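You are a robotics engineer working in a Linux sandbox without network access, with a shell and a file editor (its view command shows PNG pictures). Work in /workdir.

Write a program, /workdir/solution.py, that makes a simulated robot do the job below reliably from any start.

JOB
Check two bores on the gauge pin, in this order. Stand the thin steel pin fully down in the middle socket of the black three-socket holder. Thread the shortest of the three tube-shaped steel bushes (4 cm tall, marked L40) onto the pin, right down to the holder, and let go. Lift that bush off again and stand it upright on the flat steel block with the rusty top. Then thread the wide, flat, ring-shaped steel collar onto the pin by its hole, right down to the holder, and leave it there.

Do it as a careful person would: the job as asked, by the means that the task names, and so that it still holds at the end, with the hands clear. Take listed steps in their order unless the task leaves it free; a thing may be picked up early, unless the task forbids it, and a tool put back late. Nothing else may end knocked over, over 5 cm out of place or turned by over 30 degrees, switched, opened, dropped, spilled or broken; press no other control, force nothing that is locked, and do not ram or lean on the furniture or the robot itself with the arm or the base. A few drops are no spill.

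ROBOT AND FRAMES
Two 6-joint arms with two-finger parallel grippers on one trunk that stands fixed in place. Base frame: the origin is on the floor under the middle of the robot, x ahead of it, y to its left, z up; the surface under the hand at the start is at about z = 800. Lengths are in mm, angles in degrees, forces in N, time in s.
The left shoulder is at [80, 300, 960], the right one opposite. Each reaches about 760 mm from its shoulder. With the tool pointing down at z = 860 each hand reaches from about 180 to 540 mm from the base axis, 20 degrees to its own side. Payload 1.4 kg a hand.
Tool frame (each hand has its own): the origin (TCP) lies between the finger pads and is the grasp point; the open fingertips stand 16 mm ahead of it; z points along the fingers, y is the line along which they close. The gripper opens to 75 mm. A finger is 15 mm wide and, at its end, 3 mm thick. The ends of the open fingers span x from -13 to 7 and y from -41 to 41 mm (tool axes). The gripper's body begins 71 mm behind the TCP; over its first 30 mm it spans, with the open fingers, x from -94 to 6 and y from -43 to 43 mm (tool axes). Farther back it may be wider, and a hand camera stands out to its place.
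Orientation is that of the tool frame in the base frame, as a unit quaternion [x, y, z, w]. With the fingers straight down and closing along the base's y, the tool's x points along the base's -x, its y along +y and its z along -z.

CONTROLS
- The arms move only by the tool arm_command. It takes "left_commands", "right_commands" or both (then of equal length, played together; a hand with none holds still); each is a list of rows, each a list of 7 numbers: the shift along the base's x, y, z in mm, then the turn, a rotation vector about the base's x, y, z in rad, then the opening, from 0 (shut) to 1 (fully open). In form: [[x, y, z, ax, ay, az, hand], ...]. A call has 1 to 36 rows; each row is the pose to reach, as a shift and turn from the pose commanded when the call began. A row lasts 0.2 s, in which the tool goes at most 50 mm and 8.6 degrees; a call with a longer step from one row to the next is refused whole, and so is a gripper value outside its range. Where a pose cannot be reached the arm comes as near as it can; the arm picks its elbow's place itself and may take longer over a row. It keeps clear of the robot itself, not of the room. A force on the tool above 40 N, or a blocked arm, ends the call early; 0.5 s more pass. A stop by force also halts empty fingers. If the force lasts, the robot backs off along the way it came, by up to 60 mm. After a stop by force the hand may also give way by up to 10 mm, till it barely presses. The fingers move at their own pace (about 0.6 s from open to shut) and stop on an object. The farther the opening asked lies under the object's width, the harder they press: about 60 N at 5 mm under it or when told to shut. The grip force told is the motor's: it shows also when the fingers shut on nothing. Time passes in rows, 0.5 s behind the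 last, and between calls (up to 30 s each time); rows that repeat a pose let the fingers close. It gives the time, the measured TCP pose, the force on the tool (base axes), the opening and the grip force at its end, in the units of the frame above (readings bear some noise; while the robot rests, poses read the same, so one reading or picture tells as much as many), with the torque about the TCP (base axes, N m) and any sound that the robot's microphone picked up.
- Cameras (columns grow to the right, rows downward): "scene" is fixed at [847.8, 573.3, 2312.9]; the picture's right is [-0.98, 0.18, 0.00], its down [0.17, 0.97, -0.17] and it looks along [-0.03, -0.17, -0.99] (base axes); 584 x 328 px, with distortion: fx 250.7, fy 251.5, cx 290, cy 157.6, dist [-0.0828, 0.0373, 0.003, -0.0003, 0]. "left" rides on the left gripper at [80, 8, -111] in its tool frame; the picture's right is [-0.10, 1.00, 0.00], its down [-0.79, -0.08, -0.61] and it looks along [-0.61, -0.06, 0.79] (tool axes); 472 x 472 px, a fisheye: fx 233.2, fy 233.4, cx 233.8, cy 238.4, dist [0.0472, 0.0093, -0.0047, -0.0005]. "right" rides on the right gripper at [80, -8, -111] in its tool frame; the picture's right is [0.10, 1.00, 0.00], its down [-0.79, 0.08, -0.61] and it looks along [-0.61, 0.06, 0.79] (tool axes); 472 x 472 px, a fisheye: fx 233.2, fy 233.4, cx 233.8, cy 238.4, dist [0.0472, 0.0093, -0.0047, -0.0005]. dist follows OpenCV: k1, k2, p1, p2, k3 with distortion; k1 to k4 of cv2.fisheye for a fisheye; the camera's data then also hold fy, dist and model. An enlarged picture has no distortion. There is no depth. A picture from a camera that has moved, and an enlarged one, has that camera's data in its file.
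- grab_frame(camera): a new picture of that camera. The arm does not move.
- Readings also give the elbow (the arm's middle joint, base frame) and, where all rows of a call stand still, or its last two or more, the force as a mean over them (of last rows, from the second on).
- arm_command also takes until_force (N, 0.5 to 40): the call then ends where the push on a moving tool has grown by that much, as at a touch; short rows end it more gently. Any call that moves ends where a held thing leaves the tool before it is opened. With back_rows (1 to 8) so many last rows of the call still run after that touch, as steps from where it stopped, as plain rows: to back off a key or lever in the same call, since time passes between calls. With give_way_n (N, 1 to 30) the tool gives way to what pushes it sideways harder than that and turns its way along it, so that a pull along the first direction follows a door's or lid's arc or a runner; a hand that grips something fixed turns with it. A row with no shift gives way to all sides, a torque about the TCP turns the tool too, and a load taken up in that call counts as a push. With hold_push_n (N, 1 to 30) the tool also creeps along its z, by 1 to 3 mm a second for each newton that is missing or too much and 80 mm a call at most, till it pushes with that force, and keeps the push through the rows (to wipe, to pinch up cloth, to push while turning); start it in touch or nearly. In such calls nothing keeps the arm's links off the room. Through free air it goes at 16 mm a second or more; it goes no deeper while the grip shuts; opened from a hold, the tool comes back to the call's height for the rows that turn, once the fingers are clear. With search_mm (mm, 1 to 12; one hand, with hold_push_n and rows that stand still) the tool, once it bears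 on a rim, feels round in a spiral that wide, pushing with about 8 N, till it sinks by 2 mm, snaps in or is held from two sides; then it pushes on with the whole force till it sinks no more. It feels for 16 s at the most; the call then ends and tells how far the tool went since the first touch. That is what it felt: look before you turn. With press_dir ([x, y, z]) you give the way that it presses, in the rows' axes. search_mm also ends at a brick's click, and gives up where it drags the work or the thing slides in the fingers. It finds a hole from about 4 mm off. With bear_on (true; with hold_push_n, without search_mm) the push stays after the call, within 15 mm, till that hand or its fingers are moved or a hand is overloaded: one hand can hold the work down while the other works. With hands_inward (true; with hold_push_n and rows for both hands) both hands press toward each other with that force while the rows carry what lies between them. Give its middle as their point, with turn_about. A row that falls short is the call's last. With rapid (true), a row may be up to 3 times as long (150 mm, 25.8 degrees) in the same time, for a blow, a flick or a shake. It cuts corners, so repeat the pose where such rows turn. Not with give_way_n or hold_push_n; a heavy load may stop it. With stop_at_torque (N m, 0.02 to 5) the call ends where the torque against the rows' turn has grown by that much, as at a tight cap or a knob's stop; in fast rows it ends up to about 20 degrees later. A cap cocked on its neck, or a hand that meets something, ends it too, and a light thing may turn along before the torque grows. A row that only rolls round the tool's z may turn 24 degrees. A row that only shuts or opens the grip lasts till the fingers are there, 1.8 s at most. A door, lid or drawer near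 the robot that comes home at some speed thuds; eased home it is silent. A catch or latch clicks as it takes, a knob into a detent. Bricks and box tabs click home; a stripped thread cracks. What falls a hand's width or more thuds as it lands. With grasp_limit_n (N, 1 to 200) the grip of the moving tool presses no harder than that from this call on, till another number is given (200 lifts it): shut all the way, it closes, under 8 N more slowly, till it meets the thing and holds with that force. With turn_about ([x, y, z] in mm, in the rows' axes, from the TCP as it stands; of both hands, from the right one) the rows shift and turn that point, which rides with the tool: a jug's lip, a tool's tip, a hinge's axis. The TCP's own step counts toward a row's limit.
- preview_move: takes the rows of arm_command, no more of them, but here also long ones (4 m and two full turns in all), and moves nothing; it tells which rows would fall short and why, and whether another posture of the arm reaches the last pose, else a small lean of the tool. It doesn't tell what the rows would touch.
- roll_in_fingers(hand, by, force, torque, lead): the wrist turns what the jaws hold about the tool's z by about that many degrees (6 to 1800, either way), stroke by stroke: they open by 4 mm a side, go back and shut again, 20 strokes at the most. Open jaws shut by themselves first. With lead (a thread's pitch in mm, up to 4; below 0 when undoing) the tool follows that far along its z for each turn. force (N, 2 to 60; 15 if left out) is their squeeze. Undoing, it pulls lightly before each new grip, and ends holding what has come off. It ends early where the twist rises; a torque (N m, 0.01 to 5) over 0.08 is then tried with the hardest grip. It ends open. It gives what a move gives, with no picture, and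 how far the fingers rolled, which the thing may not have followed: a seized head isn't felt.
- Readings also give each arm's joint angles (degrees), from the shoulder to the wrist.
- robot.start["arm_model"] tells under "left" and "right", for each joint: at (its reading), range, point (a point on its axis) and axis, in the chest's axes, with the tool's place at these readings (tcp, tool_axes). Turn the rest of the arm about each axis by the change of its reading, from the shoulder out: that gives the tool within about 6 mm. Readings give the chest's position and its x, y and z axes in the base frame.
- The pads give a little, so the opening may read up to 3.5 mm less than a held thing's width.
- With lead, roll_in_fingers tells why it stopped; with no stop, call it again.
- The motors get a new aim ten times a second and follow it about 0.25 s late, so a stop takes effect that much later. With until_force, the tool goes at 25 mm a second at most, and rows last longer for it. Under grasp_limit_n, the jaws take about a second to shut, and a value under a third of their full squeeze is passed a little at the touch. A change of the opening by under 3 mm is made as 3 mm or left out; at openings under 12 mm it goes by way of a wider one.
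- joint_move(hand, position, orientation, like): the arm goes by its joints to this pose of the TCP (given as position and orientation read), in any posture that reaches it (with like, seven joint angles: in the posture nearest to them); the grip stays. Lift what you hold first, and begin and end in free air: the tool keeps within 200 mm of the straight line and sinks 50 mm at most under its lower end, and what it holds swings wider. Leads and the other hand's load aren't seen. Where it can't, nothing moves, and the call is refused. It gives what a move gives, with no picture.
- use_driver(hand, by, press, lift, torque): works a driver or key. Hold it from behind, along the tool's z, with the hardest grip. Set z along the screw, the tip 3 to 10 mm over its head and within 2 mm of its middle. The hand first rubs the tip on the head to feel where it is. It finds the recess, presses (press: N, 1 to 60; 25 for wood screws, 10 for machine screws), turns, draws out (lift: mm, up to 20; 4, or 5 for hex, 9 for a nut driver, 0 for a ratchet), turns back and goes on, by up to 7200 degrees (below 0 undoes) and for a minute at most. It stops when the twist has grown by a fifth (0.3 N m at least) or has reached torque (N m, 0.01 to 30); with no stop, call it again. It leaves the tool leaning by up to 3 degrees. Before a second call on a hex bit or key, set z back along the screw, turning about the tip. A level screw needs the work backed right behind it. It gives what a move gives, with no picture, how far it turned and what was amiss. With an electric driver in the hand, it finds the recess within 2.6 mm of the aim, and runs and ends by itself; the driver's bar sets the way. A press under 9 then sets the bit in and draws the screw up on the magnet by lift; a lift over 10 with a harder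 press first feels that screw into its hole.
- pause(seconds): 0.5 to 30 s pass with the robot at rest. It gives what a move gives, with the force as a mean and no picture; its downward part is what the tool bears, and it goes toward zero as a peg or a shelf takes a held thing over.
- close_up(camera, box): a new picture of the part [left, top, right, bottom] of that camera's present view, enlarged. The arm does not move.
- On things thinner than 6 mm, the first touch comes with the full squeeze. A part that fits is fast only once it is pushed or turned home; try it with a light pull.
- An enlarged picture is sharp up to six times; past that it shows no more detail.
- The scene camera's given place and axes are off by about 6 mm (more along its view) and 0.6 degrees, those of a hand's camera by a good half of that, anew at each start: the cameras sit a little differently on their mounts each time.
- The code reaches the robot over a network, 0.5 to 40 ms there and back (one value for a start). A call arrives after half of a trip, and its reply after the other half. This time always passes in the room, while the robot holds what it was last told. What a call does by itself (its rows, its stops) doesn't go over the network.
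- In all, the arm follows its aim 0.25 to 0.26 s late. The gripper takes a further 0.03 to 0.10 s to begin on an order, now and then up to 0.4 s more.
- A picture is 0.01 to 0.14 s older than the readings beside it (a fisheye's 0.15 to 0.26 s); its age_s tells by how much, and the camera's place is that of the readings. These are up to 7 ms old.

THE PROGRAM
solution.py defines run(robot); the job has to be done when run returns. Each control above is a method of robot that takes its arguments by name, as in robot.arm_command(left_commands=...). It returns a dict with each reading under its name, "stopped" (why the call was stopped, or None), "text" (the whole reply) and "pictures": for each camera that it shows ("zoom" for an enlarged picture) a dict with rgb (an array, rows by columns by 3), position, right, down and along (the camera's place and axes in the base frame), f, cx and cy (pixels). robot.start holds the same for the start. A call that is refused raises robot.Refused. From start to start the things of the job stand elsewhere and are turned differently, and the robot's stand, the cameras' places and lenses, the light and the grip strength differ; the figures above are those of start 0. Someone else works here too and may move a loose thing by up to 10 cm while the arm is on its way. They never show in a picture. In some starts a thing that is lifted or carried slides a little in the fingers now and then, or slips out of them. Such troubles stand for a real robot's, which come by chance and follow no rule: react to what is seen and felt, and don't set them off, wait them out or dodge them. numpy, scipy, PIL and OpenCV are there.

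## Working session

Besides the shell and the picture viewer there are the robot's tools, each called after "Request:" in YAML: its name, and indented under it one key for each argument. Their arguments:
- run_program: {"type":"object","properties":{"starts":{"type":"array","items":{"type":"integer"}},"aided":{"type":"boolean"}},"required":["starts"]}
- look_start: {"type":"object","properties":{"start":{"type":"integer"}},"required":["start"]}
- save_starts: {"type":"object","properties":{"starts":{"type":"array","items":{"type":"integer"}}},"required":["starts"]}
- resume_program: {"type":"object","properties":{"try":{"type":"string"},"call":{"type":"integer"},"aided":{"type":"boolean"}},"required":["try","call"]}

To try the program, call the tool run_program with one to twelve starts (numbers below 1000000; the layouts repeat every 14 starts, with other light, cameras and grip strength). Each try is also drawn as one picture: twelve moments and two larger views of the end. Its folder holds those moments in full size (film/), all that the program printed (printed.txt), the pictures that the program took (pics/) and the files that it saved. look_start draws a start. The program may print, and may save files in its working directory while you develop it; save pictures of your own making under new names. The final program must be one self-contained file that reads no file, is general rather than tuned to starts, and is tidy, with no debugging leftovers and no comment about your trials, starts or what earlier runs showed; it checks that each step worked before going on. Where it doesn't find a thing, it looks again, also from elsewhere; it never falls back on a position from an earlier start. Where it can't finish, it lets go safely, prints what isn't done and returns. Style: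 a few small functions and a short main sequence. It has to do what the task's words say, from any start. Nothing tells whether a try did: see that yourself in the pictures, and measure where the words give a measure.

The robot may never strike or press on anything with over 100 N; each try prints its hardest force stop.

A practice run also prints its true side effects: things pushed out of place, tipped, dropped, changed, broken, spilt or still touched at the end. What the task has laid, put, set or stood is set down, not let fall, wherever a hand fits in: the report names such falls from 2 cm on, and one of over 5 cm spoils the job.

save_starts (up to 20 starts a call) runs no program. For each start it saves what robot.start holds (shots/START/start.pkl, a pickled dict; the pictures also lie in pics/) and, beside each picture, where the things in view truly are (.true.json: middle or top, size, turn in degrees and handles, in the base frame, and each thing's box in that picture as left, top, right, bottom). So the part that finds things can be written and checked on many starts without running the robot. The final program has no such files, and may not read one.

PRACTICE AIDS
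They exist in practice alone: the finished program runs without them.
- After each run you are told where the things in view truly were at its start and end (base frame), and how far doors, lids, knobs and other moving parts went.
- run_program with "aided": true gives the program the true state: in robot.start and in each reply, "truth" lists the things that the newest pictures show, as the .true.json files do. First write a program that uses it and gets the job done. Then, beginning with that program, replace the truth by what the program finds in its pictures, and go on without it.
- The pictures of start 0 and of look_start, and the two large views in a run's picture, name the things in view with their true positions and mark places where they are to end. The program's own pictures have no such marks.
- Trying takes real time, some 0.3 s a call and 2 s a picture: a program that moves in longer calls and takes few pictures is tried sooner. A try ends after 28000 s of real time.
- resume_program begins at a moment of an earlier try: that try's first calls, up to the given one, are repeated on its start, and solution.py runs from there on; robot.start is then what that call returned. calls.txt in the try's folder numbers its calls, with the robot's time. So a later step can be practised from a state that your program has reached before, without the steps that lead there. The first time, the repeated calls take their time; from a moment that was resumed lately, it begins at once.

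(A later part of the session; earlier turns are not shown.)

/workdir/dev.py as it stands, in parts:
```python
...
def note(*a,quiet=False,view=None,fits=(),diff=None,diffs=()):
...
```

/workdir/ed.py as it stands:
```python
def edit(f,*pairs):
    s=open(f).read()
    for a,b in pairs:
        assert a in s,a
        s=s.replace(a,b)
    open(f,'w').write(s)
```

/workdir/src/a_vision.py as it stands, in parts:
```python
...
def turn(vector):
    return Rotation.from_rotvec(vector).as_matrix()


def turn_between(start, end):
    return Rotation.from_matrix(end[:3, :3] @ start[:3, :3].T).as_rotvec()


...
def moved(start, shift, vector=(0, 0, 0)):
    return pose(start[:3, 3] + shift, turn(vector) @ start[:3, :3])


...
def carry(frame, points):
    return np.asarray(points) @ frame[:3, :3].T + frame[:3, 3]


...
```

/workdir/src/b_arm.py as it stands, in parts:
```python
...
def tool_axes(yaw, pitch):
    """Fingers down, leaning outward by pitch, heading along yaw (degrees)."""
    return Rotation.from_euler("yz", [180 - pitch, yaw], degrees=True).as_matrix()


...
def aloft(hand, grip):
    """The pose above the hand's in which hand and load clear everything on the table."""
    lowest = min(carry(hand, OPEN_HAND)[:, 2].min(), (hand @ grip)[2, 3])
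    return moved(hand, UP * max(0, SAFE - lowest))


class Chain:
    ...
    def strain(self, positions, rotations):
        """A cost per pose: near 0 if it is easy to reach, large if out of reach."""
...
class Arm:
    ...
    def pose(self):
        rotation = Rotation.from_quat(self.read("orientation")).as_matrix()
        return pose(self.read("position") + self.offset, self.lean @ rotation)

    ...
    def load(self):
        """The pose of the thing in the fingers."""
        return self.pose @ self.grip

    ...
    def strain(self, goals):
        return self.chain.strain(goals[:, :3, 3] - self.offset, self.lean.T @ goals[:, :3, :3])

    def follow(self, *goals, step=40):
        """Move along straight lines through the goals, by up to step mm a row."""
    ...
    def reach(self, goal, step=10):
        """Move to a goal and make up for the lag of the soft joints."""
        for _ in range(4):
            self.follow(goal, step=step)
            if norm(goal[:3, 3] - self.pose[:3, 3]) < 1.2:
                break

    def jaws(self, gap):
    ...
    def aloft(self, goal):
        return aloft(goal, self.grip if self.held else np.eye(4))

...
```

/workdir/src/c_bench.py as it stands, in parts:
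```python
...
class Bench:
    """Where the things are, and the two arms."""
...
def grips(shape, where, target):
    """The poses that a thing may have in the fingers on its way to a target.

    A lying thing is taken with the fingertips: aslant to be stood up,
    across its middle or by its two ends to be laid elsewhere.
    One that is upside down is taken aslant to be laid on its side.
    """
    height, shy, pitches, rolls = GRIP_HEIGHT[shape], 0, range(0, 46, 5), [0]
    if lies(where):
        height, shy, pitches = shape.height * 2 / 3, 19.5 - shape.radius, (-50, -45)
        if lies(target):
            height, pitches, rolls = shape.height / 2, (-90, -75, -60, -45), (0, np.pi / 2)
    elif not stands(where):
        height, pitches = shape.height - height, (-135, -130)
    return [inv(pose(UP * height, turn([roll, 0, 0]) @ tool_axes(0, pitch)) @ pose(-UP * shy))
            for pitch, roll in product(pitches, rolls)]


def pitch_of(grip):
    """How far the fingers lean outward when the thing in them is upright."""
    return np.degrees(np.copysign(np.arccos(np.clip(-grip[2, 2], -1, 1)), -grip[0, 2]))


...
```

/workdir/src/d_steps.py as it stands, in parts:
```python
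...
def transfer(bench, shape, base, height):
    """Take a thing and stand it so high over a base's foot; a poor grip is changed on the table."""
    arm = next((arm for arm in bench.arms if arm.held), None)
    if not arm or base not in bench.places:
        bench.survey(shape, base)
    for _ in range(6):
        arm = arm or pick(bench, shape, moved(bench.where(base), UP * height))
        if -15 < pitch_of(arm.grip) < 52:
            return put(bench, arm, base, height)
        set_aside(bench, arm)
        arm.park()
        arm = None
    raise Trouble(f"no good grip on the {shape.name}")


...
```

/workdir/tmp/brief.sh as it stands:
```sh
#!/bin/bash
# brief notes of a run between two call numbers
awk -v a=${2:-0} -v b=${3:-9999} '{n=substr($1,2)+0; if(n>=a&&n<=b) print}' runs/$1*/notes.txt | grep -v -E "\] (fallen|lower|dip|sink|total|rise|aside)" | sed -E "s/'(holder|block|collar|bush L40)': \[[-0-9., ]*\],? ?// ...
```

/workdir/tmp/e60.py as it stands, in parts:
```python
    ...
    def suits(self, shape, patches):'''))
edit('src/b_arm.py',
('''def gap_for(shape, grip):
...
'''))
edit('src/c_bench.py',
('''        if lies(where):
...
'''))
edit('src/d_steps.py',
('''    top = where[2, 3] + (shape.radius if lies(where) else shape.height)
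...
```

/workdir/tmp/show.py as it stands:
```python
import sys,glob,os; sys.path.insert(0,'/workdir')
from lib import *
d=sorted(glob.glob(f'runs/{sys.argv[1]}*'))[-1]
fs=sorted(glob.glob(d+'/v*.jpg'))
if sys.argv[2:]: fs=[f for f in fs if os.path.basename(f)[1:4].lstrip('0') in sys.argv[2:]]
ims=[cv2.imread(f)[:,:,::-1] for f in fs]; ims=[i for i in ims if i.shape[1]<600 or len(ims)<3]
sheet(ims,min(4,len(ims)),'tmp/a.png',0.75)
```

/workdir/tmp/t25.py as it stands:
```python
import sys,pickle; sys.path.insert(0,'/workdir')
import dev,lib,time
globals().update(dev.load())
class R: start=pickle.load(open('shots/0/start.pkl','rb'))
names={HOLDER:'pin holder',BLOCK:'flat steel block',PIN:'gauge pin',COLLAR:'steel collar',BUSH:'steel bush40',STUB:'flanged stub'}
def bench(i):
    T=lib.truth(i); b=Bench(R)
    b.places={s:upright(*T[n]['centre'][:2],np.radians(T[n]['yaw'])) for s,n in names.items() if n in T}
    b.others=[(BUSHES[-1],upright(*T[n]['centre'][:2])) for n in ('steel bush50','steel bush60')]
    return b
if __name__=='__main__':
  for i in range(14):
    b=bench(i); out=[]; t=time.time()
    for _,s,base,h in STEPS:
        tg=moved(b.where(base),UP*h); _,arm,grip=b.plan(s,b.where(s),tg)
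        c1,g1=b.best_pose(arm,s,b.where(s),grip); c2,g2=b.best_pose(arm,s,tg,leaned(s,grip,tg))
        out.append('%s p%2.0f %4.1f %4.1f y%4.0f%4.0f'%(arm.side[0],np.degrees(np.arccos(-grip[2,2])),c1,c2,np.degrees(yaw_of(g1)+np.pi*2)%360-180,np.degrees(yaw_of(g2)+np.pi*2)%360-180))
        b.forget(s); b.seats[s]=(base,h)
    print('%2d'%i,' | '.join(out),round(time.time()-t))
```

Request:
run_program:
  starts: [3,4,22,26,28,43]

```text
start 3: the program ran to its end; ended at 795 s after 435 calls; force stops 0; side effects: bush was dropped, not set down; picture: runs/039_start3/film.png
truly, at the start (base frame, mm): gauge pin middle [572.0, 290.0, 830.0], turned -88.0 degrees; middle pin socket top [480.0, 133.0, 806.0], turned -90.0 degrees; steel bush middle [645.0, -31.0, 820.0], turned -84.0 degrees; front middle pallet nest top [1523.0, 865.0, 820.0], turned -90.0 degrees; flat steel block middle [559.0, 157.0, 817.0], turned 73.0 degrees; steel collar middle [488.0, -17.0, 811.0], turned -76.0 degrees; field meter on key middle [649.0, -340.0, 841.0], slid to -0.0 (shut 0.0, open 2.0); steel bush middle [665.0, -172.0, 830.0], turned -84.0 degrees; field meter middle [700.0, -302.0, 821.0], turned -90.0 degrees; steel bush middle [700.0, -92.0, 825.0], turned -92.0 degrees; wire brush middle [790.0, -187.0, 820.0], turned -88.0 degrees; demagnetiser switch middle [839.0, -344.0, 836.0], turned to -22.0 degrees (shut -22.0, open 22.0); pin holder middle [480.0, 133.0, 815.0], turned -90.0 degrees
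truly, at the end (base frame, mm): gauge pin middle [468.0, 139.0, 836.0], turned 12.0 degrees; middle pin socket top [468.0, 139.0, 806.0], turned -90.0 degrees; steel bush middle [673.0, -50.0, 820.0], turned -40.0 degrees; front middle pallet nest top [1523.0, 865.0, 820.0], turned -90.0 degrees; flat steel block middle [559.0, 157.0, 817.0], turned 73.0 degrees; steel collar middle [488.0, -17.0, 811.0], turned -76.0 degrees; pin holder middle [468.0, 139.0, 815.0], turned -90.0 degrees; field meter on key middle [649.0, -340.0, 841.0], slid to -0.0 (shut 0.0, open 2.0)
truly, parts that move: field meter on key slides from 0 (shut) to 2 (open) mm: -0 at the start, -0 to -0 on the way, -0 at the end; demagnetiser switch turns from -22 (shut) to 22 (open) degrees: -22 at the start, -22 to -22 on the way, -22 at the end; tare key slides from 0 (shut) to 2 (open) mm: -0 at the start, -0 to -0 on the way, -0 at the end
Trouble: test drop
Trouble: the fingers don't get round the bush L40
Trouble: the bush L40 is not where it seemed to be
Trouble: the bush L40 is not where it seemed to be
Trouble: test drop
Trouble: the fingers don't get round the bush L40
Trouble: the bush L40 is not where it seemed to be
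Trouble: the bush L40 is not where it seemed to be
Trouble: the fingers don't get round the bush L40
Trouble: no hand gets at the bush L40
Trouble: no hand gets at the bush L40
Not done: thread the L40 bush onto the pin
1587 435

start 4: the program ran to its end; ended at 1259 s after 594 calls; force stops 0; side effects: bush tipped; bush on the floor; bush was dropped, not set down; picture: runs/039_start4/film.png
truly, at the start (base frame, mm): gauge pin middle [390.0, 141.0, 830.0], turned 141.0 degrees; middle pin socket top [358.0, 20.0, 806.0], turned -90.0 degrees; steel bush middle [410.0, -190.0, 820.0], turned 115.0 degrees; front middle pallet nest top [1473.0, 865.0, 820.0], turned -90.0 degrees; flat steel block middle [540.0, 28.0, 817.0], turned 112.0 degrees; steel collar middle [362.0, -95.0, 811.0], turned 103.0 degrees; steel bush middle [543.0, -285.0, 830.0], turned -84.0 degrees; flanged stub middle [543.0, 190.0, 822.0], turned -90.0 degrees; steel bush middle [578.0, -205.0, 825.0], turned -92.0 degrees; field meter middle [578.0, -415.0, 821.0], turned -90.0 degrees; wire brush middle [668.0, -300.0, 820.0], turned -88.0 degrees; pin holder middle [358.0, 20.0, 815.0], turned -90.0 degrees; grease tin middle [668.0, -105.0, 817.0], turned -90.0 degrees; tare key middle [631.0, 8.0, 850.0], slid to -0.0 (shut 0.0, open 2.0); demagnetiser switch middle [789.0, -344.0, 836.0], turned to -22.0 degrees (shut -22.0, open 22.0); height gauge middle [590.0, -670.0, 1047.0], turned -90.0 degrees
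truly, at the end (base frame, mm): gauge pin middle [350.0, 28.0, 836.0], turned -141.0 degrees; middle pin socket top [350.0, 28.0, 806.0], turned -90.0 degrees; steel bush middle [891.0, -190.0, 20.0], turned 90.0 degrees; front middle pallet nest top [1473.0, 865.0, 820.0], turned -90.0 degrees; flat steel block middle [540.0, 28.0, 817.0], turned 112.0 degrees; steel collar middle [362.0, -95.0, 811.0], turned 103.0 degrees; field meter on key middle [527.0, -453.0, 841.0], slid to -0.0 (shut 0.0, open 2.0); steel bush middle [543.0, -285.0, 830.0], turned -84.0 degrees; field meter middle [578.0, -415.0, 821.0], turned -90.0 degrees; flanged stub middle [543.0, 190.0, 822.0], turned -90.0 degrees; steel bush middle [578.0, -205.0, 825.0], turned -92.0 degrees; gauge zero button middle [531.0, -652.0, 1093.0], slid to -0.0 (shut 0.0, open 4.0); pin holder middle [350.0, 28.0, 815.0], turned -90.0 degrees; gauge on button middle [531.0, -688.0, 1093.0], slid to -0.0 (shut 0.0, open 4.0); gauge probe middle [565.0, -670.0, 1055.0], slid to 0.0 (shut 0.0, open 105.0)
truly, parts that move: tare key slides from 0 (shut) to 2 (open) mm: -0 at the start, -0 to -0 on the way, -0 at the end; demagnetiser switch turns from -22 (shut) to 22 (open) degrees: -22 at the start, -22 to -22 on the way, -22 at the end; gauge probe slides from 0 (shut) to 105 (open) mm: 0 at the start, 0 to 0 on the way, 0 at the end; field meter on key slides from 0 (shut) to 2 (open) mm: -0 at the start, -0 to -0 on the way, -0 at the end; gauge zero button slides from 0 (shut) to 4 (open) mm: -0 at the start, -0 to -0 on the way, -0 at the end; gauge on button slides from 0 (shut) to 4 (open) mm: -0 at the start, -0 to -0 on the way, -0 at the end
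Trouble: test drop
Trouble: test drop
Trouble: this bush is one of the longer two
Trouble: the bush L40 is not where it seemed to be
Trouble: the bush L40 is not where it seemed to be
Trouble: the bush L40 is not where it seemed to be
Trouble: this bush is one of the longer two
Trouble: no hand gets at the bush L40
Trouble: not found: bush L40
Trouble: the bush L40 is not where it seemed to be
Trouble: the bush L40 is not where it seemed to be
Not done: thread the L40 bush onto the pin
2564 594

start 22: the program ran to its end; ended at 322 s after 241 calls; force stops 0; side effects: none; picture: runs/039_start22/film.png
truly, at the start (base frame, mm): gauge pin middle [557.0, 298.0, 830.0], turned 126.0 degrees; middle pin socket top [480.0, 122.0, 806.0], turned -90.0 degrees; steel bush middle [551.0, 18.0, 820.0], turned -105.0 degrees; front middle pallet nest top [1523.0, 865.0, 820.0], turned -90.0 degrees; flat steel block middle [621.0, 142.0, 817.0], turned -100.0 degrees; steel collar middle [444.0, -54.0, 811.0], turned 82.0 degrees; steel bush middle [665.0, -183.0, 830.0], turned -84.0 degrees; field meter middle [700.0, -313.0, 821.0], turned -90.0 degrees; steel bush middle [700.0, -103.0, 825.0], turned -92.0 degrees; wire brush middle [790.0, -198.0, 820.0], turned -88.0 degrees; pin holder middle [480.0, 122.0, 815.0], turned -90.0 degrees; demagnetiser switch middle [839.0, -344.0, 836.0], turned to -22.0 degrees (shut -22.0, open 22.0); height gauge middle [640.0, -670.0, 1047.0], turned -90.0 degrees
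truly, at the end (base frame, mm): gauge pin middle [468.0, 129.0, 836.0], turned -119.0 degrees; middle pin socket top [468.0, 130.0, 806.0], turned -90.0 degrees; steel bush middle [471.0, 128.0, 850.0], turned -131.0 degrees; front middle pallet nest top [1523.0, 865.0, 820.0], turned -90.0 degrees; flat steel block middle [621.0, 142.0, 817.0], turned -100.0 degrees; steel collar middle [444.0, -54.0, 811.0], turned 82.0 degrees; pin holder middle [468.0, 130.0, 815.0], turned -90.0 degrees
truly, parts that move: demagnetiser switch turns from -22 (shut) to 22 (open) degrees: -22 at the start, -22 to -22 on the way, -22 at the end; field meter on key slides from 0 (shut) to 2 (open) mm: -0 at the start, -0 to -0 on the way, -0 at the end; tare key slides from 0 (shut) to 2 (open) mm: -0 at the start, -0 to -0 on the way, -0 at the end
Trouble: test drop
Trouble: test drop
Done.
594 241

start 26: the program ran to its end; ended at 1061 s after 578 calls; force stops 0; side effects: bush tipped; bush on the floor; bush was dropped, not set down; picture: runs/039_start26/film.png
truly, at the start (base frame, mm): gauge pin middle [489.0, 211.0, 830.0], turned 60.0 degrees; middle pin socket top [426.0, 70.0, 806.0], turned -90.0 degrees; steel bush middle [522.0, -75.0, 820.0], turned 162.0 degrees; front middle pallet nest top [1523.0, 915.0, 820.0], turned -90.0 degrees; flat steel block middle [528.0, 111.0, 817.0], turned -104.0 degrees; steel collar middle [404.0, -151.0, 811.0], turned -111.0 degrees; steel bush middle [611.0, -235.0, 830.0], turned -84.0 degrees; flanged stub middle [611.0, 240.0, 822.0], turned -90.0 degrees; pin holder middle [426.0, 70.0, 815.0], turned -90.0 degrees; field meter middle [646.0, -365.0, 821.0], turned -90.0 degrees;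 steel bush middle [646.0, -155.0, 825.0], turned -92.0 degrees; wire brush middle [736.0, -250.0, 820.0], turned -88.0 degrees; tare key middle [699.0, 58.0, 850.0], slid to -0.0 (shut 0.0, open 2.0); height gauge middle [640.0, -620.0, 1047.0], turned -90.0 degrees; grease tin middle [736.0, -55.0, 817.0], turned -90.0 degrees; gauge probe middle [615.0, -620.0, 1055.0], slid to 0.0 (shut 0.0, open 105.0)
truly, at the end (base frame, mm): gauge pin middle [418.0, 76.0, 836.0], turned 173.0 degrees; middle pin socket top [418.0, 76.0, 806.0], turned -90.0 degrees; steel bush middle [708.0, 272.0, 20.0], turned 56.0 degrees; front middle pallet nest top [1523.0, 915.0, 820.0], turned -90.0 degrees; flat steel block middle [528.0, 111.0, 817.0], turned -104.0 degrees; steel collar middle [421.0, -148.0, 811.0], turned -111.0 degrees; pin holder middle [418.0, 76.0, 815.0], turned -90.0 degrees; steel bush middle [611.0, -235.0, 830.0], turned -84.0 degrees; flanged stub middle [611.0, 240.0, 822.0], turned -90.0 degrees; field meter middle [646.0, -365.0, 821.0], turned -90.0 degrees
truly, parts that move: tare key slides from 0 (shut) to 2 (open) mm: -0 at the start, -0 to -0 on the way, -0 at the end; gauge probe slides from 0 (shut) to 105 (open) mm: 0 at the start, 0 to 0 on the way, 0 at the end; demagnetiser switch turns from -22 (shut) to 22 (open) degrees: -22 at the start, -22 to -22 on the way, -22 at the end; field meter on key slides from 0 (shut) to 2 (open) mm: -0 at the start, -0 to -0 on the way, -0 at the end
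Trouble: test drop
Trouble: the left arm was stopped: stopped in row 9 (left hand): the held thing left the tool; the commanded pose is now the measured one
Trouble: the right arm was stopped: stopped in row 8 (right hand): the held thing left the tool; the commanded pose is now the measured one
Trouble: test drop
Trouble: the fingers don't get round the bush L40
Trouble: the bush L40 is not where it seemed to be
Trouble: the bush L40 is not where it seemed to be
Trouble: this bush is one of the longer two
Trouble: this bush is one of the longer two
Trouble: the bush L40 is not where it seemed to be
Trouble: the bush L40 is not where it seemed to be
Trouble: the bush L40 is not where it seemed to be
Not done: thread the L40 bush onto the pin
2057 578

start 28: the program ran to its end; ended at 479 s after 338 calls; force stops 0; side effects: none; picture: runs/039_start28/film.png
truly, at the start (base frame, mm): gauge pin middle [478.0, 142.0, 830.0], turned 94.0 degrees; middle pin socket top [430.0, 118.0, 806.0], turned -90.0 degrees; steel bush middle [485.0, 2.0, 820.0], turned -141.0 degrees; front middle pallet nest top [1473.0, 865.0, 820.0], turned -90.0 degrees; flat steel block middle [573.0, 157.0, 817.0], turned 96.0 degrees; steel collar middle [339.0, -143.0, 811.0], turned 75.0 degrees; pin holder middle [430.0, 118.0, 815.0], turned -90.0 degrees; field meter on key middle [599.0, -355.0, 841.0], slid to -0.0 (shut 0.0, open 2.0); flanged stub middle [615.0, 288.0, 822.0], turned -90.0 degrees; steel bush middle [615.0, -187.0, 830.0], turned -84.0 degrees; field meter middle [650.0, -317.0, 821.0], turned -90.0 degrees; steel bush middle [650.0, -107.0, 825.0], turned -92.0 degrees; wire brush middle [740.0, -202.0, 820.0], turned -88.0 degrees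; tare key middle [703.0, 106.0, 850.0], slid to -0.0 (shut 0.0, open 2.0); demagnetiser switch middle [789.0, -344.0, 836.0], turned to -22.0 degrees (shut -22.0, open 22.0); height gauge middle [590.0, -670.0, 1047.0], turned -90.0 degrees
truly, at the end (base frame, mm): gauge pin middle [435.0, 106.0, 836.0], turned 114.0 degrees; middle pin socket top [435.0, 106.0, 806.0], turned -82.0 degrees; steel bush middle [436.0, 105.0, 850.0], turned 105.0 degrees; front middle pallet nest top [1473.0, 865.0, 820.0], turned -90.0 degrees; flat steel block middle [573.0, 157.0, 817.0], turned 96.0 degrees; steel collar middle [339.0, -143.0, 811.0], turned 75.0 degrees; pin holder middle [435.0, 106.0, 815.0], turned -82.0 degrees; field meter on key middle [599.0, -355.0, 841.0], slid to -0.0 (shut 0.0, open 2.0); flanged stub middle [615.0, 288.0, 822.0], turned -90.0 degrees; gauge on button middle [531.0, -688.0, 1093.0], slid to -0.0 (shut 0.0, open 4.0); gauge probe middle [565.0, -670.0, 1055.0], slid to 0.0 (shut 0.0, open 105.0)
truly, parts that move: field meter on key slides from 0 (shut) to 2 (open) mm: -0 at the start, -0 to -0 on the way, -0 at the end; tare key slides from 0 (shut) to 2 (open) mm: -0 at the start, -0 to -0 on the way, -0 at the end; demagnetiser switch turns from -22 (shut) to 22 (open) degrees: -22 at the start, -22 to -22 on the way, -22 at the end; gauge probe slides from 0 (shut) to 105 (open) mm: 0 at the start, 0 to 0 on the way, 0 at the end; gauge on button slides from 0 (shut) to 4 (open) mm: -0 at the start, -0 to -0 on the way, -0 at the end
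Trouble: test drop
Trouble: test drop
Done.
916 338

start 43: the program ran to its end; ended at 487 s after 343 calls; force stops 0; side effects: none; picture: runs/039_start43/film.png
truly, at the start (base frame, mm): gauge pin middle [526.0, 228.0, 830.0], turned 148.0 degrees; middle pin socket top [380.0, 128.0, 806.0], turned -90.0 degrees; steel bush middle [458.0, -21.0, 820.0], turned -90.0 degrees; front middle pallet nest top [1423.0, 865.0, 820.0], turned -90.0 degrees; flat steel block middle [545.0, 38.0, 817.0], turned 102.0 degrees; steel collar middle [430.0, -97.0, 811.0], turned -124.0 degrees; flanged stub middle [565.0, 298.0, 822.0], turned -90.0 degrees; pin holder middle [380.0, 128.0, 815.0], turned -90.0 degrees; field meter middle [600.0, -307.0, 821.0], turned -90.0 degrees; steel bush middle [565.0, -177.0, 830.0], turned -84.0 degrees; steel bush middle [600.0, -97.0, 825.0], turned -92.0 degrees; wire brush middle [690.0, -192.0, 820.0], turned -88.0 degrees; tare key middle [653.0, 116.0, 850.0], slid to -0.0 (shut 0.0, open 2.0); demagnetiser switch middle [739.0, -344.0, 836.0], turned to -22.0 degrees (shut -22.0, open 22.0); height gauge middle [540.0, -670.0, 1047.0], turned -90.0 degrees; parts scale middle [783.0, 188.0, 834.0], turned -90.0 degrees
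truly, at the end (base frame, mm): gauge pin middle [370.0, 134.0, 836.0], turned 87.0 degrees; middle pin socket top [370.0, 134.0, 806.0], turned -92.0 degrees; steel bush middle [369.0, 134.0, 850.0], turned 159.0 degrees; front middle pallet nest top [1423.0, 865.0, 820.0], turned -90.0 degrees; flat steel block middle [545.0, 38.0, 817.0], turned 102.0 degrees; steel collar middle [430.0, -97.0, 811.0], turned -124.0 degrees; pin holder middle [370.0, 134.0, 815.0], turned -92.0 degrees; flanged stub middle [527.0, 309.0, 822.0], turned -100.0 degrees; gauge zero button middle [481.0, -652.0, 1093.0], slid to -0.0 (shut 0.0, open 4.0); gauge probe middle [515.0, -670.0, 1055.0], slid to 0.0 (shut 0.0, open 105.0); gauge on button middle [481.0, -688.0, 1093.0], slid to -0.0 (shut 0.0, open 4.0); field meter middle [600.0, -307.0, 821.0], turned -90.0 degrees; height gauge middle [540.0, -670.0, 1047.0], turned -90.0 degrees; steel bush middle [565.0, -177.0, 830.0], turned -84.0 degrees; gauge lever middle [460.0, -724.0, 1157.0], turned to 0.0 degrees (shut 0.0, open 70.0)
truly, parts that move: tare key slides from 0 (shut) to 2 (open) mm: -0 at the start, -0 to -0 on the way, -0 at the end; demagnetiser switch turns from -22 (shut) to 22 (open) degrees: -22 at the start, -22 to -22 on the way, -22 at the end; field meter on key slides from 0 (shut) to 2 (open) mm: -0 at the start, -0 to -0 on the way, -0 at the end; gauge zero button slides from 0 (shut) to 4 (open) mm: -0 at the start, -0 to -0 on the way, -0 at the end; gauge probe slides from 0 (shut) to 105 (open) mm: 0 at the start, 0 to 0 on the way, 0 at the end; gauge on button slides from 0 (shut) to 4 (open) mm: -0 at the start, -0 to -0 on the way, -0 at the end; gauge lever turns from 0 (shut) to 70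 (open) degrees: 0 at the start, 0 to 0 on the way, 0 at the end
Trouble: test drop
Trouble: the fingers don't get round the pin
Trouble: test drop
Done.
913 343
```

```bash
cd /workdir; for s in 3 26; do echo == $s; bash tmp/brief.sh 039_start$s 0 330 | grep -v -E "\] (look|width|seat|lengths|grip)" | awk '/test drop/{n++} n>=1' | cut -c1-110; done
```

```text
== 3
[32 45s] TROUBLE test drop
[44 57s] survey {'pin': [567.0, 268.0, 'lying'], }
[44 57s] plan pin left 12.58 pitch -45.00 [460. 285. 800.] False
[47 72s] spot pin 0.70 d[9.4 5.5 0.4] r[ 1.6 -0.8 -0.2]
[57 83s] grasp error [0.83 0.9 1.08]
[81 121s] plan pin left 1.86 pitch 10.00 [474. 130. 806.] False
[84 126s] spot pin 0.71 d[-5.5 2.7 -3.1] r[-1.4 1.8 -0.1]
[91 134s] grasp error [ 0.4 -0.53 0.03]
[97 141s] spot holder 0.84 d[ -0.4 -15.8 -0.3] r[-0.3 0.7 1.4]
[115 158s] drag [0. 0. 0.]
[117 160s] drag [ 0.09 0.32 -0.29]
[119 162s] drag [ 0.22 0.32 -0.45]
[121 163s] drag [ 0.16 -0.18 -0.48]
[123 165s] drag [ 0.41 -0.04 -0.41]
[125 167s] drag [ 2.89 -0.89 -0.53]
[148 188s] survey {}
[148 188s] plan bush L40 right 6.93 pitch 45.00 [462. 137. 830.] False
[151 202s] spot bush L40 0.67 d[10.3 6.6 3.8] r[-2.6 -1. -1.5]
[161 213s] grasp error [-1.77 3.16 -0.46]
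[166 217s] wider bush L40 0.56 0.57 d[-2.1 -1.1 0.8] r[-1.2 1.2 4.2]
[166 217s] grasp error [-1.63 -1.13 5.06]
[171 222s] grasp error [-2.1 -2.48 -8.68]
[171 222s] TROUBLE the fingers don't get round the bush L40
[183 231s] survey {}
[183 231s] plan bush L40 right 45.32 pitch 45.00 [462. 137. 830.] False
[186 252s] spot bush L40 0.55 d[-22. -43.5 38.9] r[-1.6 3.4 -1.2]
[186 252s] TROUBLE the bush L40 is not where it seemed to be
[199 264s] survey {}
[199 264s] plan bush L40 right 12.34 pitch 45.00 [462. 137. 830.] False
[202 282s] spot bush L40 0.71 d[19.9 20. 27.9] r[-1.4 -1.6 -1.5]
[202 282s] TROUBLE the bush L40 is not where it seemed to be
[213 292s] survey {}
[213 292s] plan bush L40 right 15.01 pitch 45.00 [462. 137. 830.] False
[216 315s] spot bush L40 0.78 d[14. 6.9 3.3] r[-1.2 -1.6 -2. ]
[226 326s] grasp error [ 1.11 0.35 -1.56]
[232 335s] TROUBLE test drop
[245 352s] survey {}
[248 371s] round right 0 40 4.20 0.84 [14.64 2.05] d[11. 11.8 2.1] r[-1.5 -1.4 2.3]
[250 378s] plan bush L40 right 80.62 pitch 45.00 [462. 136. 830.] False
[253 385s] spot bush L40 0.79 d[6.8 9. 0.1] r[-1.7 0. 9.8]
[263 393s] grasp error [-35.26 -28.2 50.23]
[263 393s] TROUBLE the fingers don't get round the bush L40
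[274 401s] survey {}
[277 425s] survey {}
[280 441s] round left 0 50 5.00 0.39 [14.51 29.44] d[ -6.7 -27.5 28. ] r[0.2 6.8 1.4]
[283 448s] round left 1.80 40 4.03 0.15 [1.24 8.04] d[-16.7 -1.1 5.8] r[ 2.7 2. -1.4]
[287 453s] round left -1.80 40 4.03 0.19 [ 7.98 14.12] d[-1.5 1.1 0.5] r[-0.7 1.2 0. ]
[291 461s] plan bush L40 left 78.45 pitch 45.00 [462. 137. 830.] False
[294 469s] spot bush L40 0.27 d[24.4 22.4 -3.8] r[-1.3 4.7 1.7]
[294 469s] TROUBLE the bush L40 is not where it seemed to be
[308 484s] survey {}
[311 505s] survey {}
[314 516s] survey {}
[317 529s] survey {}
[320 540s] round left 0 50 5.00 0.31 [2.53 8.31] d[18.8 11. 19.9] r[-2.1 3.6 -0.6]
[323 547s] round left 1.80 40 4.10 0.18 [1.6 4.73] d[ 6.1 -8. 12.8] r[-1.4 0.4 -7.3]
[327 552s] round left -1.80 40 4.09 0.22 [4.62 3.89] d[-5. 1.3 29.6] r[-3.1 -3.3 -2.3]
== 26
[31 44s] TROUBLE test drop
[44 57s] survey {'pin': [596.0, 193.0, 'lying'], }
[44 57s] plan pin left 18.28 pitch -45.00 [445. 255. 800.] False
[47 74s] spot pin 0.62 d[-2.8 7.4 -8.9] r[-1.3 -0.8 -3.6]
[56 84s] grasp error [1.66 4.34 1.3 ]
[61 88s] grasp error [ 1.12 -0.53 1. ]
[83 132s] plan pin left 1.83 pitch 10.00 [439. 66. 806.] False
[86 136s] spot pin 0.80 d[ 5.7 -7.9 3.4] r[ 0.9 -0.2 6.3]
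[96 146s] grasp error [ 0.12 -0.27 0.06]
[98 150s] TROUBLE the left arm was stopped: stopped in row 9 (left hand): the held thing left the tool
[110 161s] survey {'pin': [455.0, 163.0, 'lying'], }
[110 161s] plan pin left 12.13 pitch -45.00 [445. 255. 800.] False
[114 179s] spot pin 0.77 d[-16.8 3.6 -5.9] r[ 1.6 0.2 -3.1]
[120 186s] grasp error [-0.12 -1.94 0.36]
[144 226s] plan pin left 1.66 pitch 5.00 [439. 66. 806.] False
[147 232s] spot pin 0.79 d[2.8 5.8 3.7] r[ 0.2 1. -2.1]
[155 240s] grasp error [-0.14 -0.11 0.19]
[161 248s] spot holder 0.90 d[ 5.1 -3.3 0.8] r[ 0.3 -1. 0.1]
[179 264s] drag [0. 0. 0.]
[181 266s] drag [ 0.05 -0.16 0.07]
[183 268s] drag [ 0.03 -0.61 0.03]
[185 269s] drag [ 0.18 -0.47 0.03]
[187 271s] drag [ 2.7 -1.6 0.12]
[210 294s] survey {}
[210 294s] plan bush L40 right 2.81 pitch 30.00 [431. 72. 830.] False
[213 310s] spot bush L40 0.53 d[-2.5 13.8 4.7] r[-1.7 -4.2 3.9]
[223 322s] grasp error [-0.88 0.1 -0.91]
[226 326s] TROUBLE the right arm was stopped: stopped in row 8 (right hand): the held thing left the tool
[238 339s] survey {}
[241 355s] round right 0 20 2.00 0.49 [1.65 1.75] d[-5.7 10.3 5.4] r[-2.7 -3.4 -3.6]
[244 361s] round right 1.80 10 1.00 0.59 [1.22 0.91] d[-8.3 12.1 2.9] r[-0.1 -2.2 5.3]
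[248 372s] round right -1.80 10 1.00 0.55 [1.23 1.21] d[-2.6 16.8 6.4] r[-0.6 -4.4 -2.5]
[254 386s] round left 0 30 3.61 0.79 [5.41 1.93] d[-8.7 7.7 -1.1] r[ 2.2 -0.3 -2.8]
[256 393s] plan bush L40 right 2.81 pitch 30.00 [431. 72. 830.] False
[259 400s] spot bush L40 0.50 d[-5.4 10.1 5.5] r[-2.9 -3.3 2.1]
[269 411s] grasp error [ 0.67 0.88 -0.8 ]
[275 420s] TROUBLE test drop
[289 437s] survey {}
[292 456s] survey {}
[295 472s] round right 0 30 3.00 0.61 [6.55 1.89] d[38. 0.7 19.2] r[-2.7 -3.5 3.5]
[297 478s] plan bush L40 right 4.98 pitch 40.00 [431. 72. 830.] False
[300 484s] spot bush L40 0.55 d[35.2 -1.1 17.5] r[-2.4 1.2 -1.1]
[310 495s] grasp error [-16.25 -2.1 29.93]
[310 495s] TROUBLE the fingers don't get round the bush L40
[322 505s] survey {'bush L40': [696.0, -278.0, 'lying']}
[325 520s] round right 0 40 4.35 0.19 [3.99 5.08] d[10.1 20.8 33. ] r[-0.3 -0.8 -3.3]
[329 524s] round right 1.80 40 4.00 0.18 [3.04 2.08] d[62.9 5.8 11.2] r[4.5 2.6 1. ]
```

```bash
cd /workdir && awk '{n=substr($1,2)+0; if(n>=30&&n<=110) print}' runs/039_start43/notes.txt | grep -v -E "\] (fallen|lower|dip|sink|total|rise|aside)" | cut -c1-250 | head -30; cat > tmp/t63.py <<'E'
import sys; sys.path.insert(0,'/workdir'); sys.path.insert(0,'/workdir/tmp')
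from t25 import *
arm=Bench(R).arms[1]
for p,h in ((40,28),(45,28),(50,32),(55,36),(60,38)):
    G=np.array([pose([80+d*np.cos(.4),-300+d*np.sin(.4),TABLE+h],tool_axes(23,p)) for d in range(580,700,10)])
    print(p,np.maximum(arm.strain(G),arm.strain(np.array([aloft(g,np.eye(4)) for g in G]))).round(),(carry(G[0],OPEN_HAND)[:,2].min()-TABLE).round())
print(np.arange(580,700,10))
E
python tmp/t63.py
```

```text
[34 43s] look [0.84] d[-0.6  0.8 -1. ] r[ 0.   0.1 -0. ]
[34 43s] grasp error [ 2.49 -1.    6.18]
[39 47s] look [0.88] d[ 0.1  0.4 -0.1] r[ 0.1  0.  -0. ]
[39 47s] grasp error [-1.03 -0.   -0.95]
[40 48s] width 16.0
[44 55s] TROUBLE test drop
[59 68s] survey {'holder': [385.0, 145.0], 'block': [550.0, 56.0], 'bush L40': [460.0, -10.0], 'pin': [531.0, 264.0, 'lying'], 'collar': [433.0, -85.0], "stub's flange": [567.0, 316.0]} [[567.0, 316.0], [604.0, -89.0], [569.0, -176.0]] []
[59 68s] plan pin left 30.10 pitch -45.00 [430. 300. 800.] False
[62 88s] spot pin 0.67 d[  5.9 -13.3  -1.2] r[ 0.8 -0.7 -1.6]
[67 94s] look [0.79] d[-1.6  1.9  0.4] r[-0. -0.  0.]
[72 99s] look [0.8] d[ 4.1  2.2 -3.6] r[0.5 0.  0.8]
[72 99s] grasp error [ 8.53 -3.85 13.98]
[77 104s] look [0.77] d[-3.4  2.3 -6.2] r[ 1.9 -1.9  0.3]
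[77 104s] grasp error [10.89 -8.89 14.  ]
[77 104s] TROUBLE the fingers don't get round the pin
[92 118s] survey {'holder': [385.0, 145.0], 'block': [550.0, 55.0], 'bush L40': [460.0, -10.0], 'collar': [434.0, -84.0], 'pin': [503.0, 246.0, 'lying'], "stub's flange": [527.0, 325.0]} [[527.0, 325.0], [604.0, -89.0], [569.0, -177.0]] []
[92 118s] plan pin left 32.48 pitch -45.00 [430. 285. 800.] False
[95 138s] spot pin 0.74 d[  5.1 -13.1  -0.6] r[-0.4  2.1 -2.3]
[100 144s] look [0.77] d[-1.9  0.4  0. ] r[-0.3 -0.2  0.2]
[103 147s] look [0.9] d[ 0.2  0.  -1.2] r[-0.  -0.   0.2]
[103 147s] grasp error [-0.    0.02  2.02]
[104 148s] width 15.6
[109 159s] grip 0.80 d[  4.3 -11.9   1. ] r[-11.9  -4.    5. ]
40 [  1.   2.   3.   7.  19.  38.  54.  69.  85. 101. 117. 133.] 12.0
45 [  0.   0.   1.   1.   3.   6.  19.  36.  52.  68.  84. 100.] 12.0
50 [ 0.  0.  0.  0.  1.  1.  2.  5. 17. 35. 51. 68.] 16.0
55 [ 0.  0.  0.  0.  0.  0.  1.  2.  3.  7. 22. 42.] 9.0
60 [ 0.  0.  0.  0.  0.  0.  0.  0.  1.  2.  4. 15.] -1.0
[580 590 600 610 620 630 640 650 660 670 680 690]
```

```bash
cd /workdir && python tmp/show.py 039_start43 62 67 72 77 && python - <<'E'
import pickle,numpy as np
from scipy.spatial.transform import Rotation as R
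log=pickle.load(open('/workdir/runs/039_start43/log.pkl','rb'))
for i in range(60,82):
    r=log[i][2]
    if 'left_position' in r and log[i][0]!='close_up': print(i,log[i][0],r['left_position'],R.from_quat(r['left_orientation']).as_matrix()[:,2].round(2),r['left_force'],r['left_gripper_width'])
E
```

```text
60 arm_command [505.4, 307.5, 913.3] [ 0.35 -0.61 -0.71] [-4.3, -1.5, -1.2] 40.7
61 pause [505.5, 307.5, 913.3] [ 0.35 -0.61 -0.71] [-3.5, -1.3, -1.6] 40.7
63 arm_command [519.1, 294.1, 848.4] [ 0.34 -0.62 -0.71] [-0.4, -0.2, 2.1] 26.6
64 arm_command [514.6, 291.3, 841.2] [ 0.33 -0.62 -0.71] [-5.3, -1.0, 2.2] 26.6
65 arm_command [512.8, 290.8, 840.9] [ 0.33 -0.62 -0.71] [-4.8, -0.9, 0.5] 26.6
66 arm_command [514.8, 292.0, 843.1] [ 0.33 -0.62 -0.71] [-3.7, -1.0, 0.1] 26.6
68 arm_command [517.6, 292.8, 829.3] [ 0.34 -0.62 -0.71] [-0.4, 0.7, 5.3] 26.6
69 arm_command [525.9, 291.2, 827.6] [ 0.37 -0.64 -0.68] [-6.8, -1.4, 7.3] 27.0
70 arm_command [526.2, 292.9, 827.2] [ 0.37 -0.63 -0.68] [-2.2, -0.6, 8.3] 26.6
71 arm_command [525.9, 292.2, 826.6] [ 0.36 -0.63 -0.68] [2.3, 0.3, 11.7] 26.6
73 arm_command [525.4, 292.4, 825.3] [ 0.36 -0.64 -0.69] [-3.6, -0.9, 14.3] 26.6
74 arm_command [527.1, 289.4, 824.6] [ 0.36 -0.63 -0.68] [-2.9, 0.3, 19.1] 26.2
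75 arm_command [526.5, 290.1, 823.8] [ 0.36 -0.64 -0.68] [-3.5, -1.8, 21.9] 26.2
76 arm_command [524.8, 289.2, 820.8] [ 0.36 -0.63 -0.69] [-4.3, -2.4, 24.9] 26.2
78 pause [524.8, 289.1, 820.8] [ 0.35 -0.63 -0.69] [-3.6, -0.8, 25.5] 26.2
79 arm_command [479.4, 310.0, 831.2] [ 0.22 -0.5  -0.84] [3.0, -1.7, 1.5] 27.0
80 pause [479.1, 310.1, 831.2] [ 0.22 -0.5  -0.83] [2.5, -1.2, 3.0] 27.0
81 pause [478.8, 310.2, 831.0] [ 0.22 -0.5  -0.84] [3.1, -1.2, 2.1] 27.0
```

View /workdir/tmp/a.png

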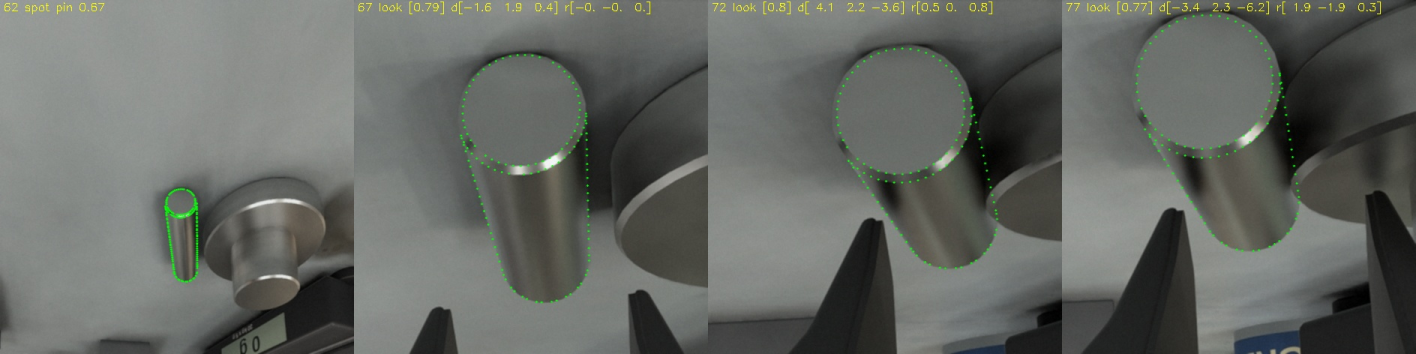

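```bash
cd /workdir && bash tmp/brief.sh 039_start4 0 330 | grep -E "plan|TROUBLE|survey" | head -12 | cut -c1-110; python - <<'E'
import sys; sys.path.insert(0,'/workdir')
from ed import edit
edit('src/b_arm.py',
('''        """Move to a goal and make up for the lag of the soft joints."""
        for _ in range(4):
            self.follow(goal, step=step)
            if norm(goal[:3, 3] - self.pose[:3, 3]) < 1.2:
                break
''','''        """Move to a goal and make up for the lag of the soft joints; a vain push is taken back."""
        for _ in range(4):
            push, twist = (goal - self.pose)[:3, 3], turn_between(self.pose, goal)
            self.follow(goal, step=step)
            miss = norm((goal - self.pose)[:3, 3])
            if miss > max(7, 0.8 * norm(push)) and norm(push) > 7:
                note("vain", push, miss)
                return self.follow(moved(self.pose, -push, -twist), step=step)
            if miss < 1.2:
                break
'''))
edit('src/c_bench.py',
('''    height, shy, pitches, rolls = GRIP_HEIGHT[shape], 0, range(0, 46, 5), [0]
''','''    height, shy, rolls = GRIP_HEIGHT[shape], 0, [0]
    pitches = range(0, 56 if shape is BUSH else 46, 5)
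'''),
('''    return [inv(pose(UP * height, turn([roll, 0, 0]) @ tool_axes(0, pitch)) @ pose(-UP * shy))
''','''    return [inv(pose(UP * (height + max(0, pitch - 46)), turn([roll, 0, 0]) @ tool_axes(0, pitch)) @ pose(-UP * shy))
'''))
edit('src/d_steps.py',('''pitch_of(arm.grip) < 52''','''pitch_of(arm.grip) < 62'''))
E
python tmp/t25.py; python - <<'E'
# how often would the take-back have fired in earlier runs?
import pickle,glob,numpy as np,re,os
n=k=0
for d in sorted(glob.glob('/workdir/runs/03[034]_start*')):
    log=pickle.load(open(d+'/log.pkl','rb')); last={}
    for i,(name,a,r) in enumerate(log):
        for s in ('left','right'):
            if name=='arm_command' and s+'_commands' in a and s in last and not r['stopped']:
                push=np.array(a[s+'_commands'][-1][:3]); got=np.array(r[s+'_position'])-last[s]; miss=np.linalg.norm(push-got); n+=1
                if np.linalg.norm(push)>7 and miss>max(7,.8*np.linalg.norm(push)): k+=1; print(d[-11:],i,push.round(),got.round())
            if s+'_position' in r: last[s]=np.array(r[s+'_position'])
print(k,n)
E
```

```text
[14 12s] survey {'pin': [407.0, 150.0]}
[14 12s] plan pin left 1.90 pitch 10.00 [374. 31. 806.] False
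[30 44s] TROUBLE test drop
[43 55s] survey {'pin': [427.0, 167.0, 'lying'], }
[43 55s] plan pin left 17.10 pitch -45.00 [400. 195. 800.] False
[78 117s] plan pin left 1.56 pitch 5.00 [374. 31. 806.] False
[149 186s] survey {}
[149 186s] plan bush L40 right 2.01 pitch 15.00 [366. 39. 830.] False
[172 222s] TROUBLE test drop
[186 236s] survey {}
[189 250s] survey {}
[194 269s] plan bush L40 right 5.11 pitch 40.00 [366. 39. 830.] False
 0 l p15  0.4  1.3 y -11 -26 | l p30  0.1  1.2 y -35 -26 | l p30  1.2  1.2 y -26 -16 | l p30  0.1  2.6 y -58 -76 7
 1 l p20  0.2  2.3 y  -9 -28 | r p30  0.2  1.3 y  45  53 | r p55  0.2  0.3 y  53  35 | r p30  0.1  1.7 y  29  83 6
 2 l p15  0.2  1.3 y -25 -42 | r p35  0.5  1.1 y  26  44 | l p25  1.2  1.2 y -42 -33 | r p10  0.1  1.8 y   6  84 5
 3 l p30  0.0  1.3 y  -1 -22 | r p50  2.9  1.3 y  25  26 | l p30  1.3  1.1 y -12 -16 | l p35  0.2  4.3 y -37 -12 5
 4 l p 5  0.2  1.3 y -26 -43 | r p10  0.0  1.2 y  17  47 | l p35  1.4  1.1 y -43 -30 | l p20  1.1  1.6 y -63 -83 5
 5 l p10  0.0  1.3 y -10 -38 | r p20  0.3  1.2 y  25  47 | l p20  1.3  1.1 y -38 -28 | r p20  0.1  1.6 y  30  77 4
 6 l p25  0.4  1.5 y -11 -30 | r p40  1.6  1.0 y  26  46 | r p55  0.3  0.9 y  46  53 | r p35  0.1  1.8 y  27  76 5
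 7 l p30  0.1  1.3 y -18 -35 | r p40  1.6  1.0 y  49  43 | r p55  0.4  0.2 y  43  29 | r p25  0.8  2.0 y  18  83 5
 8 l p25  0.1  1.2 y  -0 -23 | l p40  0.5  1.0 y -10 -23 | l p50  1.1  0.5 y  -3 -26 | l p30  0.1  2.9 y -43 -73 4
 9 l p15  1.3  1.3 y  10 -33 | r p30  0.0  1.2 y  25  46 | r p55  0.3  0.5 y  46  56 | r p25  0.3  2.1 y  15  76 6
10 l p20  0.0  1.3 y -22 -41 | r p20  0.9  1.2 y   8  45 | r p30  1.2  1.1 y  45  25 | r p15  0.1  1.6 y  18  85 8
11 l p15  0.0  1.3 y -21 -42 | r p15  0.0  1.3 y  15  26 | l p50  0.5  0.5 y -42 -35 | r p15  0.4  2.6 y  19  86 6
12 l p15  0.3  1.3 y -22 -32 | r p30  0.0  1.3 y  26  35 | l p25  1.2  1.2 y -32 -22 | r p25  0.4  2.9 y  23  75 6
13 l p20  0.1  1.3 y -22 -32 | r p30  0.2  1.2 y  36  45 | r p55  0.3  0.1 y  45  28 | r p30  0.1  1.9 y  18  75 6
030_start66 63 [ 7. -7. -2.] [-0. -0. -5.]
030_start66 149 [0. 0. 9.] [-3. -3.  3.]
030_start66 150 [ 3.  3. 12.] [ 0. -0.  2.]
030_start66 165 [ -8.  -4. -10.] [ -8.  -4. -24.]
030_start66 175 [ -4.  -3. -10.] [4. 2. 1.]
030_start66 177 [ -6.  -7. -10.] [ 0. -2. -0.]
030_start66 179 [ -7.  -3. -10.] [-2.  1. -0.]
030_start66 181 [ -7.  -3. -10.] [-1.  1. -0.]
030_start66 183 [ -2.  -5. -10.] [ 0. -0. -0.]
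030_start66 185 [ -6.  -2. -10.] [-2.  1. -0.]
030_start66 187 [  2.  -2. -10.] [ 2. -0. -1.]
030_start66 192 [ 0.  0. 59.] [-17. -18.   3.]
030_start67 58 [ 7. -6. -2.] [ 7. -5.  6.]
030_start67 79 [-30.  38.  46.] [-5.  4.  5.]
030_start67 95 [ 7. -6. -2.] [ 6. -7.  8.]
030_start67 112 [ 0.  0. 64.] [11. -9. 14.]
030_start67 116 [-28.  39.  49.] [ 2. -2. 12.]
030_start67 121 [-12.  13.  -6.] [-25.  22. -10.]
030_start67 307 [0. 0. 9.] [-1.  1.  1.]
030_start67 308 [ 1. -1. 14.] [-5.  5.  1.]
030_start67 323 [ -1.   0. -10.] [ -2.   1. -20.]
030_start68 155 [ 0. -0.  9.] [-4.  3.  3.]
030_start68 223 [ 3.  1. -8.] [3. 1. 2.]
030_start69 60 [ 8. -5. -2.] [ 1.  0. -4.]
030_start69 146 [ 0. -0.  9.] [-1. -1.  1.]
030_start69 147 [ 1.  1. 14.] [-3. -4.  1.]
030_start69 158 [ -0.  -8. -10.] [ -2.  -7. -24.]
030_start69 164 [  1.   1. -10.] [ 2.  1. -1.]
030_start69 205 [-11.   5. -10.] [-12.   5. -23.]
030_start70 154 [1. 0. 9.] [-3.  3.  2.]
030_start70 168 [  2.   2. -10.] [ -1.   2. -19.]
030_start71 147 [ 0. -0.  9.] [-0. -0.  1.]
030_start71 148 [ 0.  0. 14.] [-3. -4.  1.]
030_start71 159 [  5. -11. -10.] [  4. -11. -24.]
030_start72 64 [ 7. -6. -2.] [-0.  0. -5.]
030_start72 151 [ 0. -0.  9.] [-3.  3.  2.]
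033_start74 176 [-0.  0.  9.] [-2. -1.  1.]
033_start74 177 [ 2.  1. 14.] [-4. -5.  4.]
033_start74 188 [  3. -10. -10.] [  3. -11. -23.]
033_start76 115 [  3.   3. -12.] [5. 5. 2.]
033_start76 121 [ -0.  -2. -10.] [ 2.  2. -3.]
033_start76 144 [ 0. -0.  9.] [ 0. -1.  0.]
033_start76 145 [ 0.  1. 14.] [-5. -4.  1.]
033_start76 158 [  1.  -4. -10.] [ -0.  -4. -25.]
033_start76 162 [  1.   1. -10.] [1. 1. 3.]
033_start77 119 [  0.   1. -10.] [ 0.  2. -2.]
033_start77 166 [-0.  0.  9.] [-2. -1.  1.]
033_start77 167 [ 2.  2. 14.] [-2. -3.  1.]
033_start78 157 [0. 0. 9.] [-2.  1.  1.]
033_start78 158 [ 2. -1. 14.] [-7.  2.  4.]
033_start78 170 [ -6.   3. -10.] [ -9.   3. -27.]
033_start78 174 [  1.   1. -10.] [ 2.  0. -0.]
033_start78 214 [ -7.  -5. -10.] [-4. -4.  1.]
033_start78 222 [ -2.   2. -10.] [ -4.   2. -17.]
033_start79 148 [ 0. -1.  8.] [-4.  2.  1.]
033_start79 187 [ 1. -1.  9.] [-5.  2.  2.]
033_start79 221 [ 1. -1.  9.] [-3.  1.  3.]
033_start87 139 [-12.  -6. -10.] [-11.  -8. -24.]
033_start91 292 [0. 0. 9.] [-2. -0.  1.]
033_start91 293 [ 2.  0. 14.] [-3. -6.  1.]
033_start91 353 [ -9.  -2. -10.] [-11.  -2. -21.]
034_start67 146 [0. 0. 9.] [-4. -3.  1.]
034_start75 60 [  4.  -2. -10.] [ 6. -3. -1.]
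034_start75 173 [-0. -0.  9.] [-3.  2.  2.]
034_start91 116 [ 2. -0.  7.] [-0. -0.  0.]
034_start91 181 [-0.  0.  9.] [-2. -2.  1.]
034_start91 182 [ 2.  2. 14.] [-3. -2.  1.]
67 2537
```

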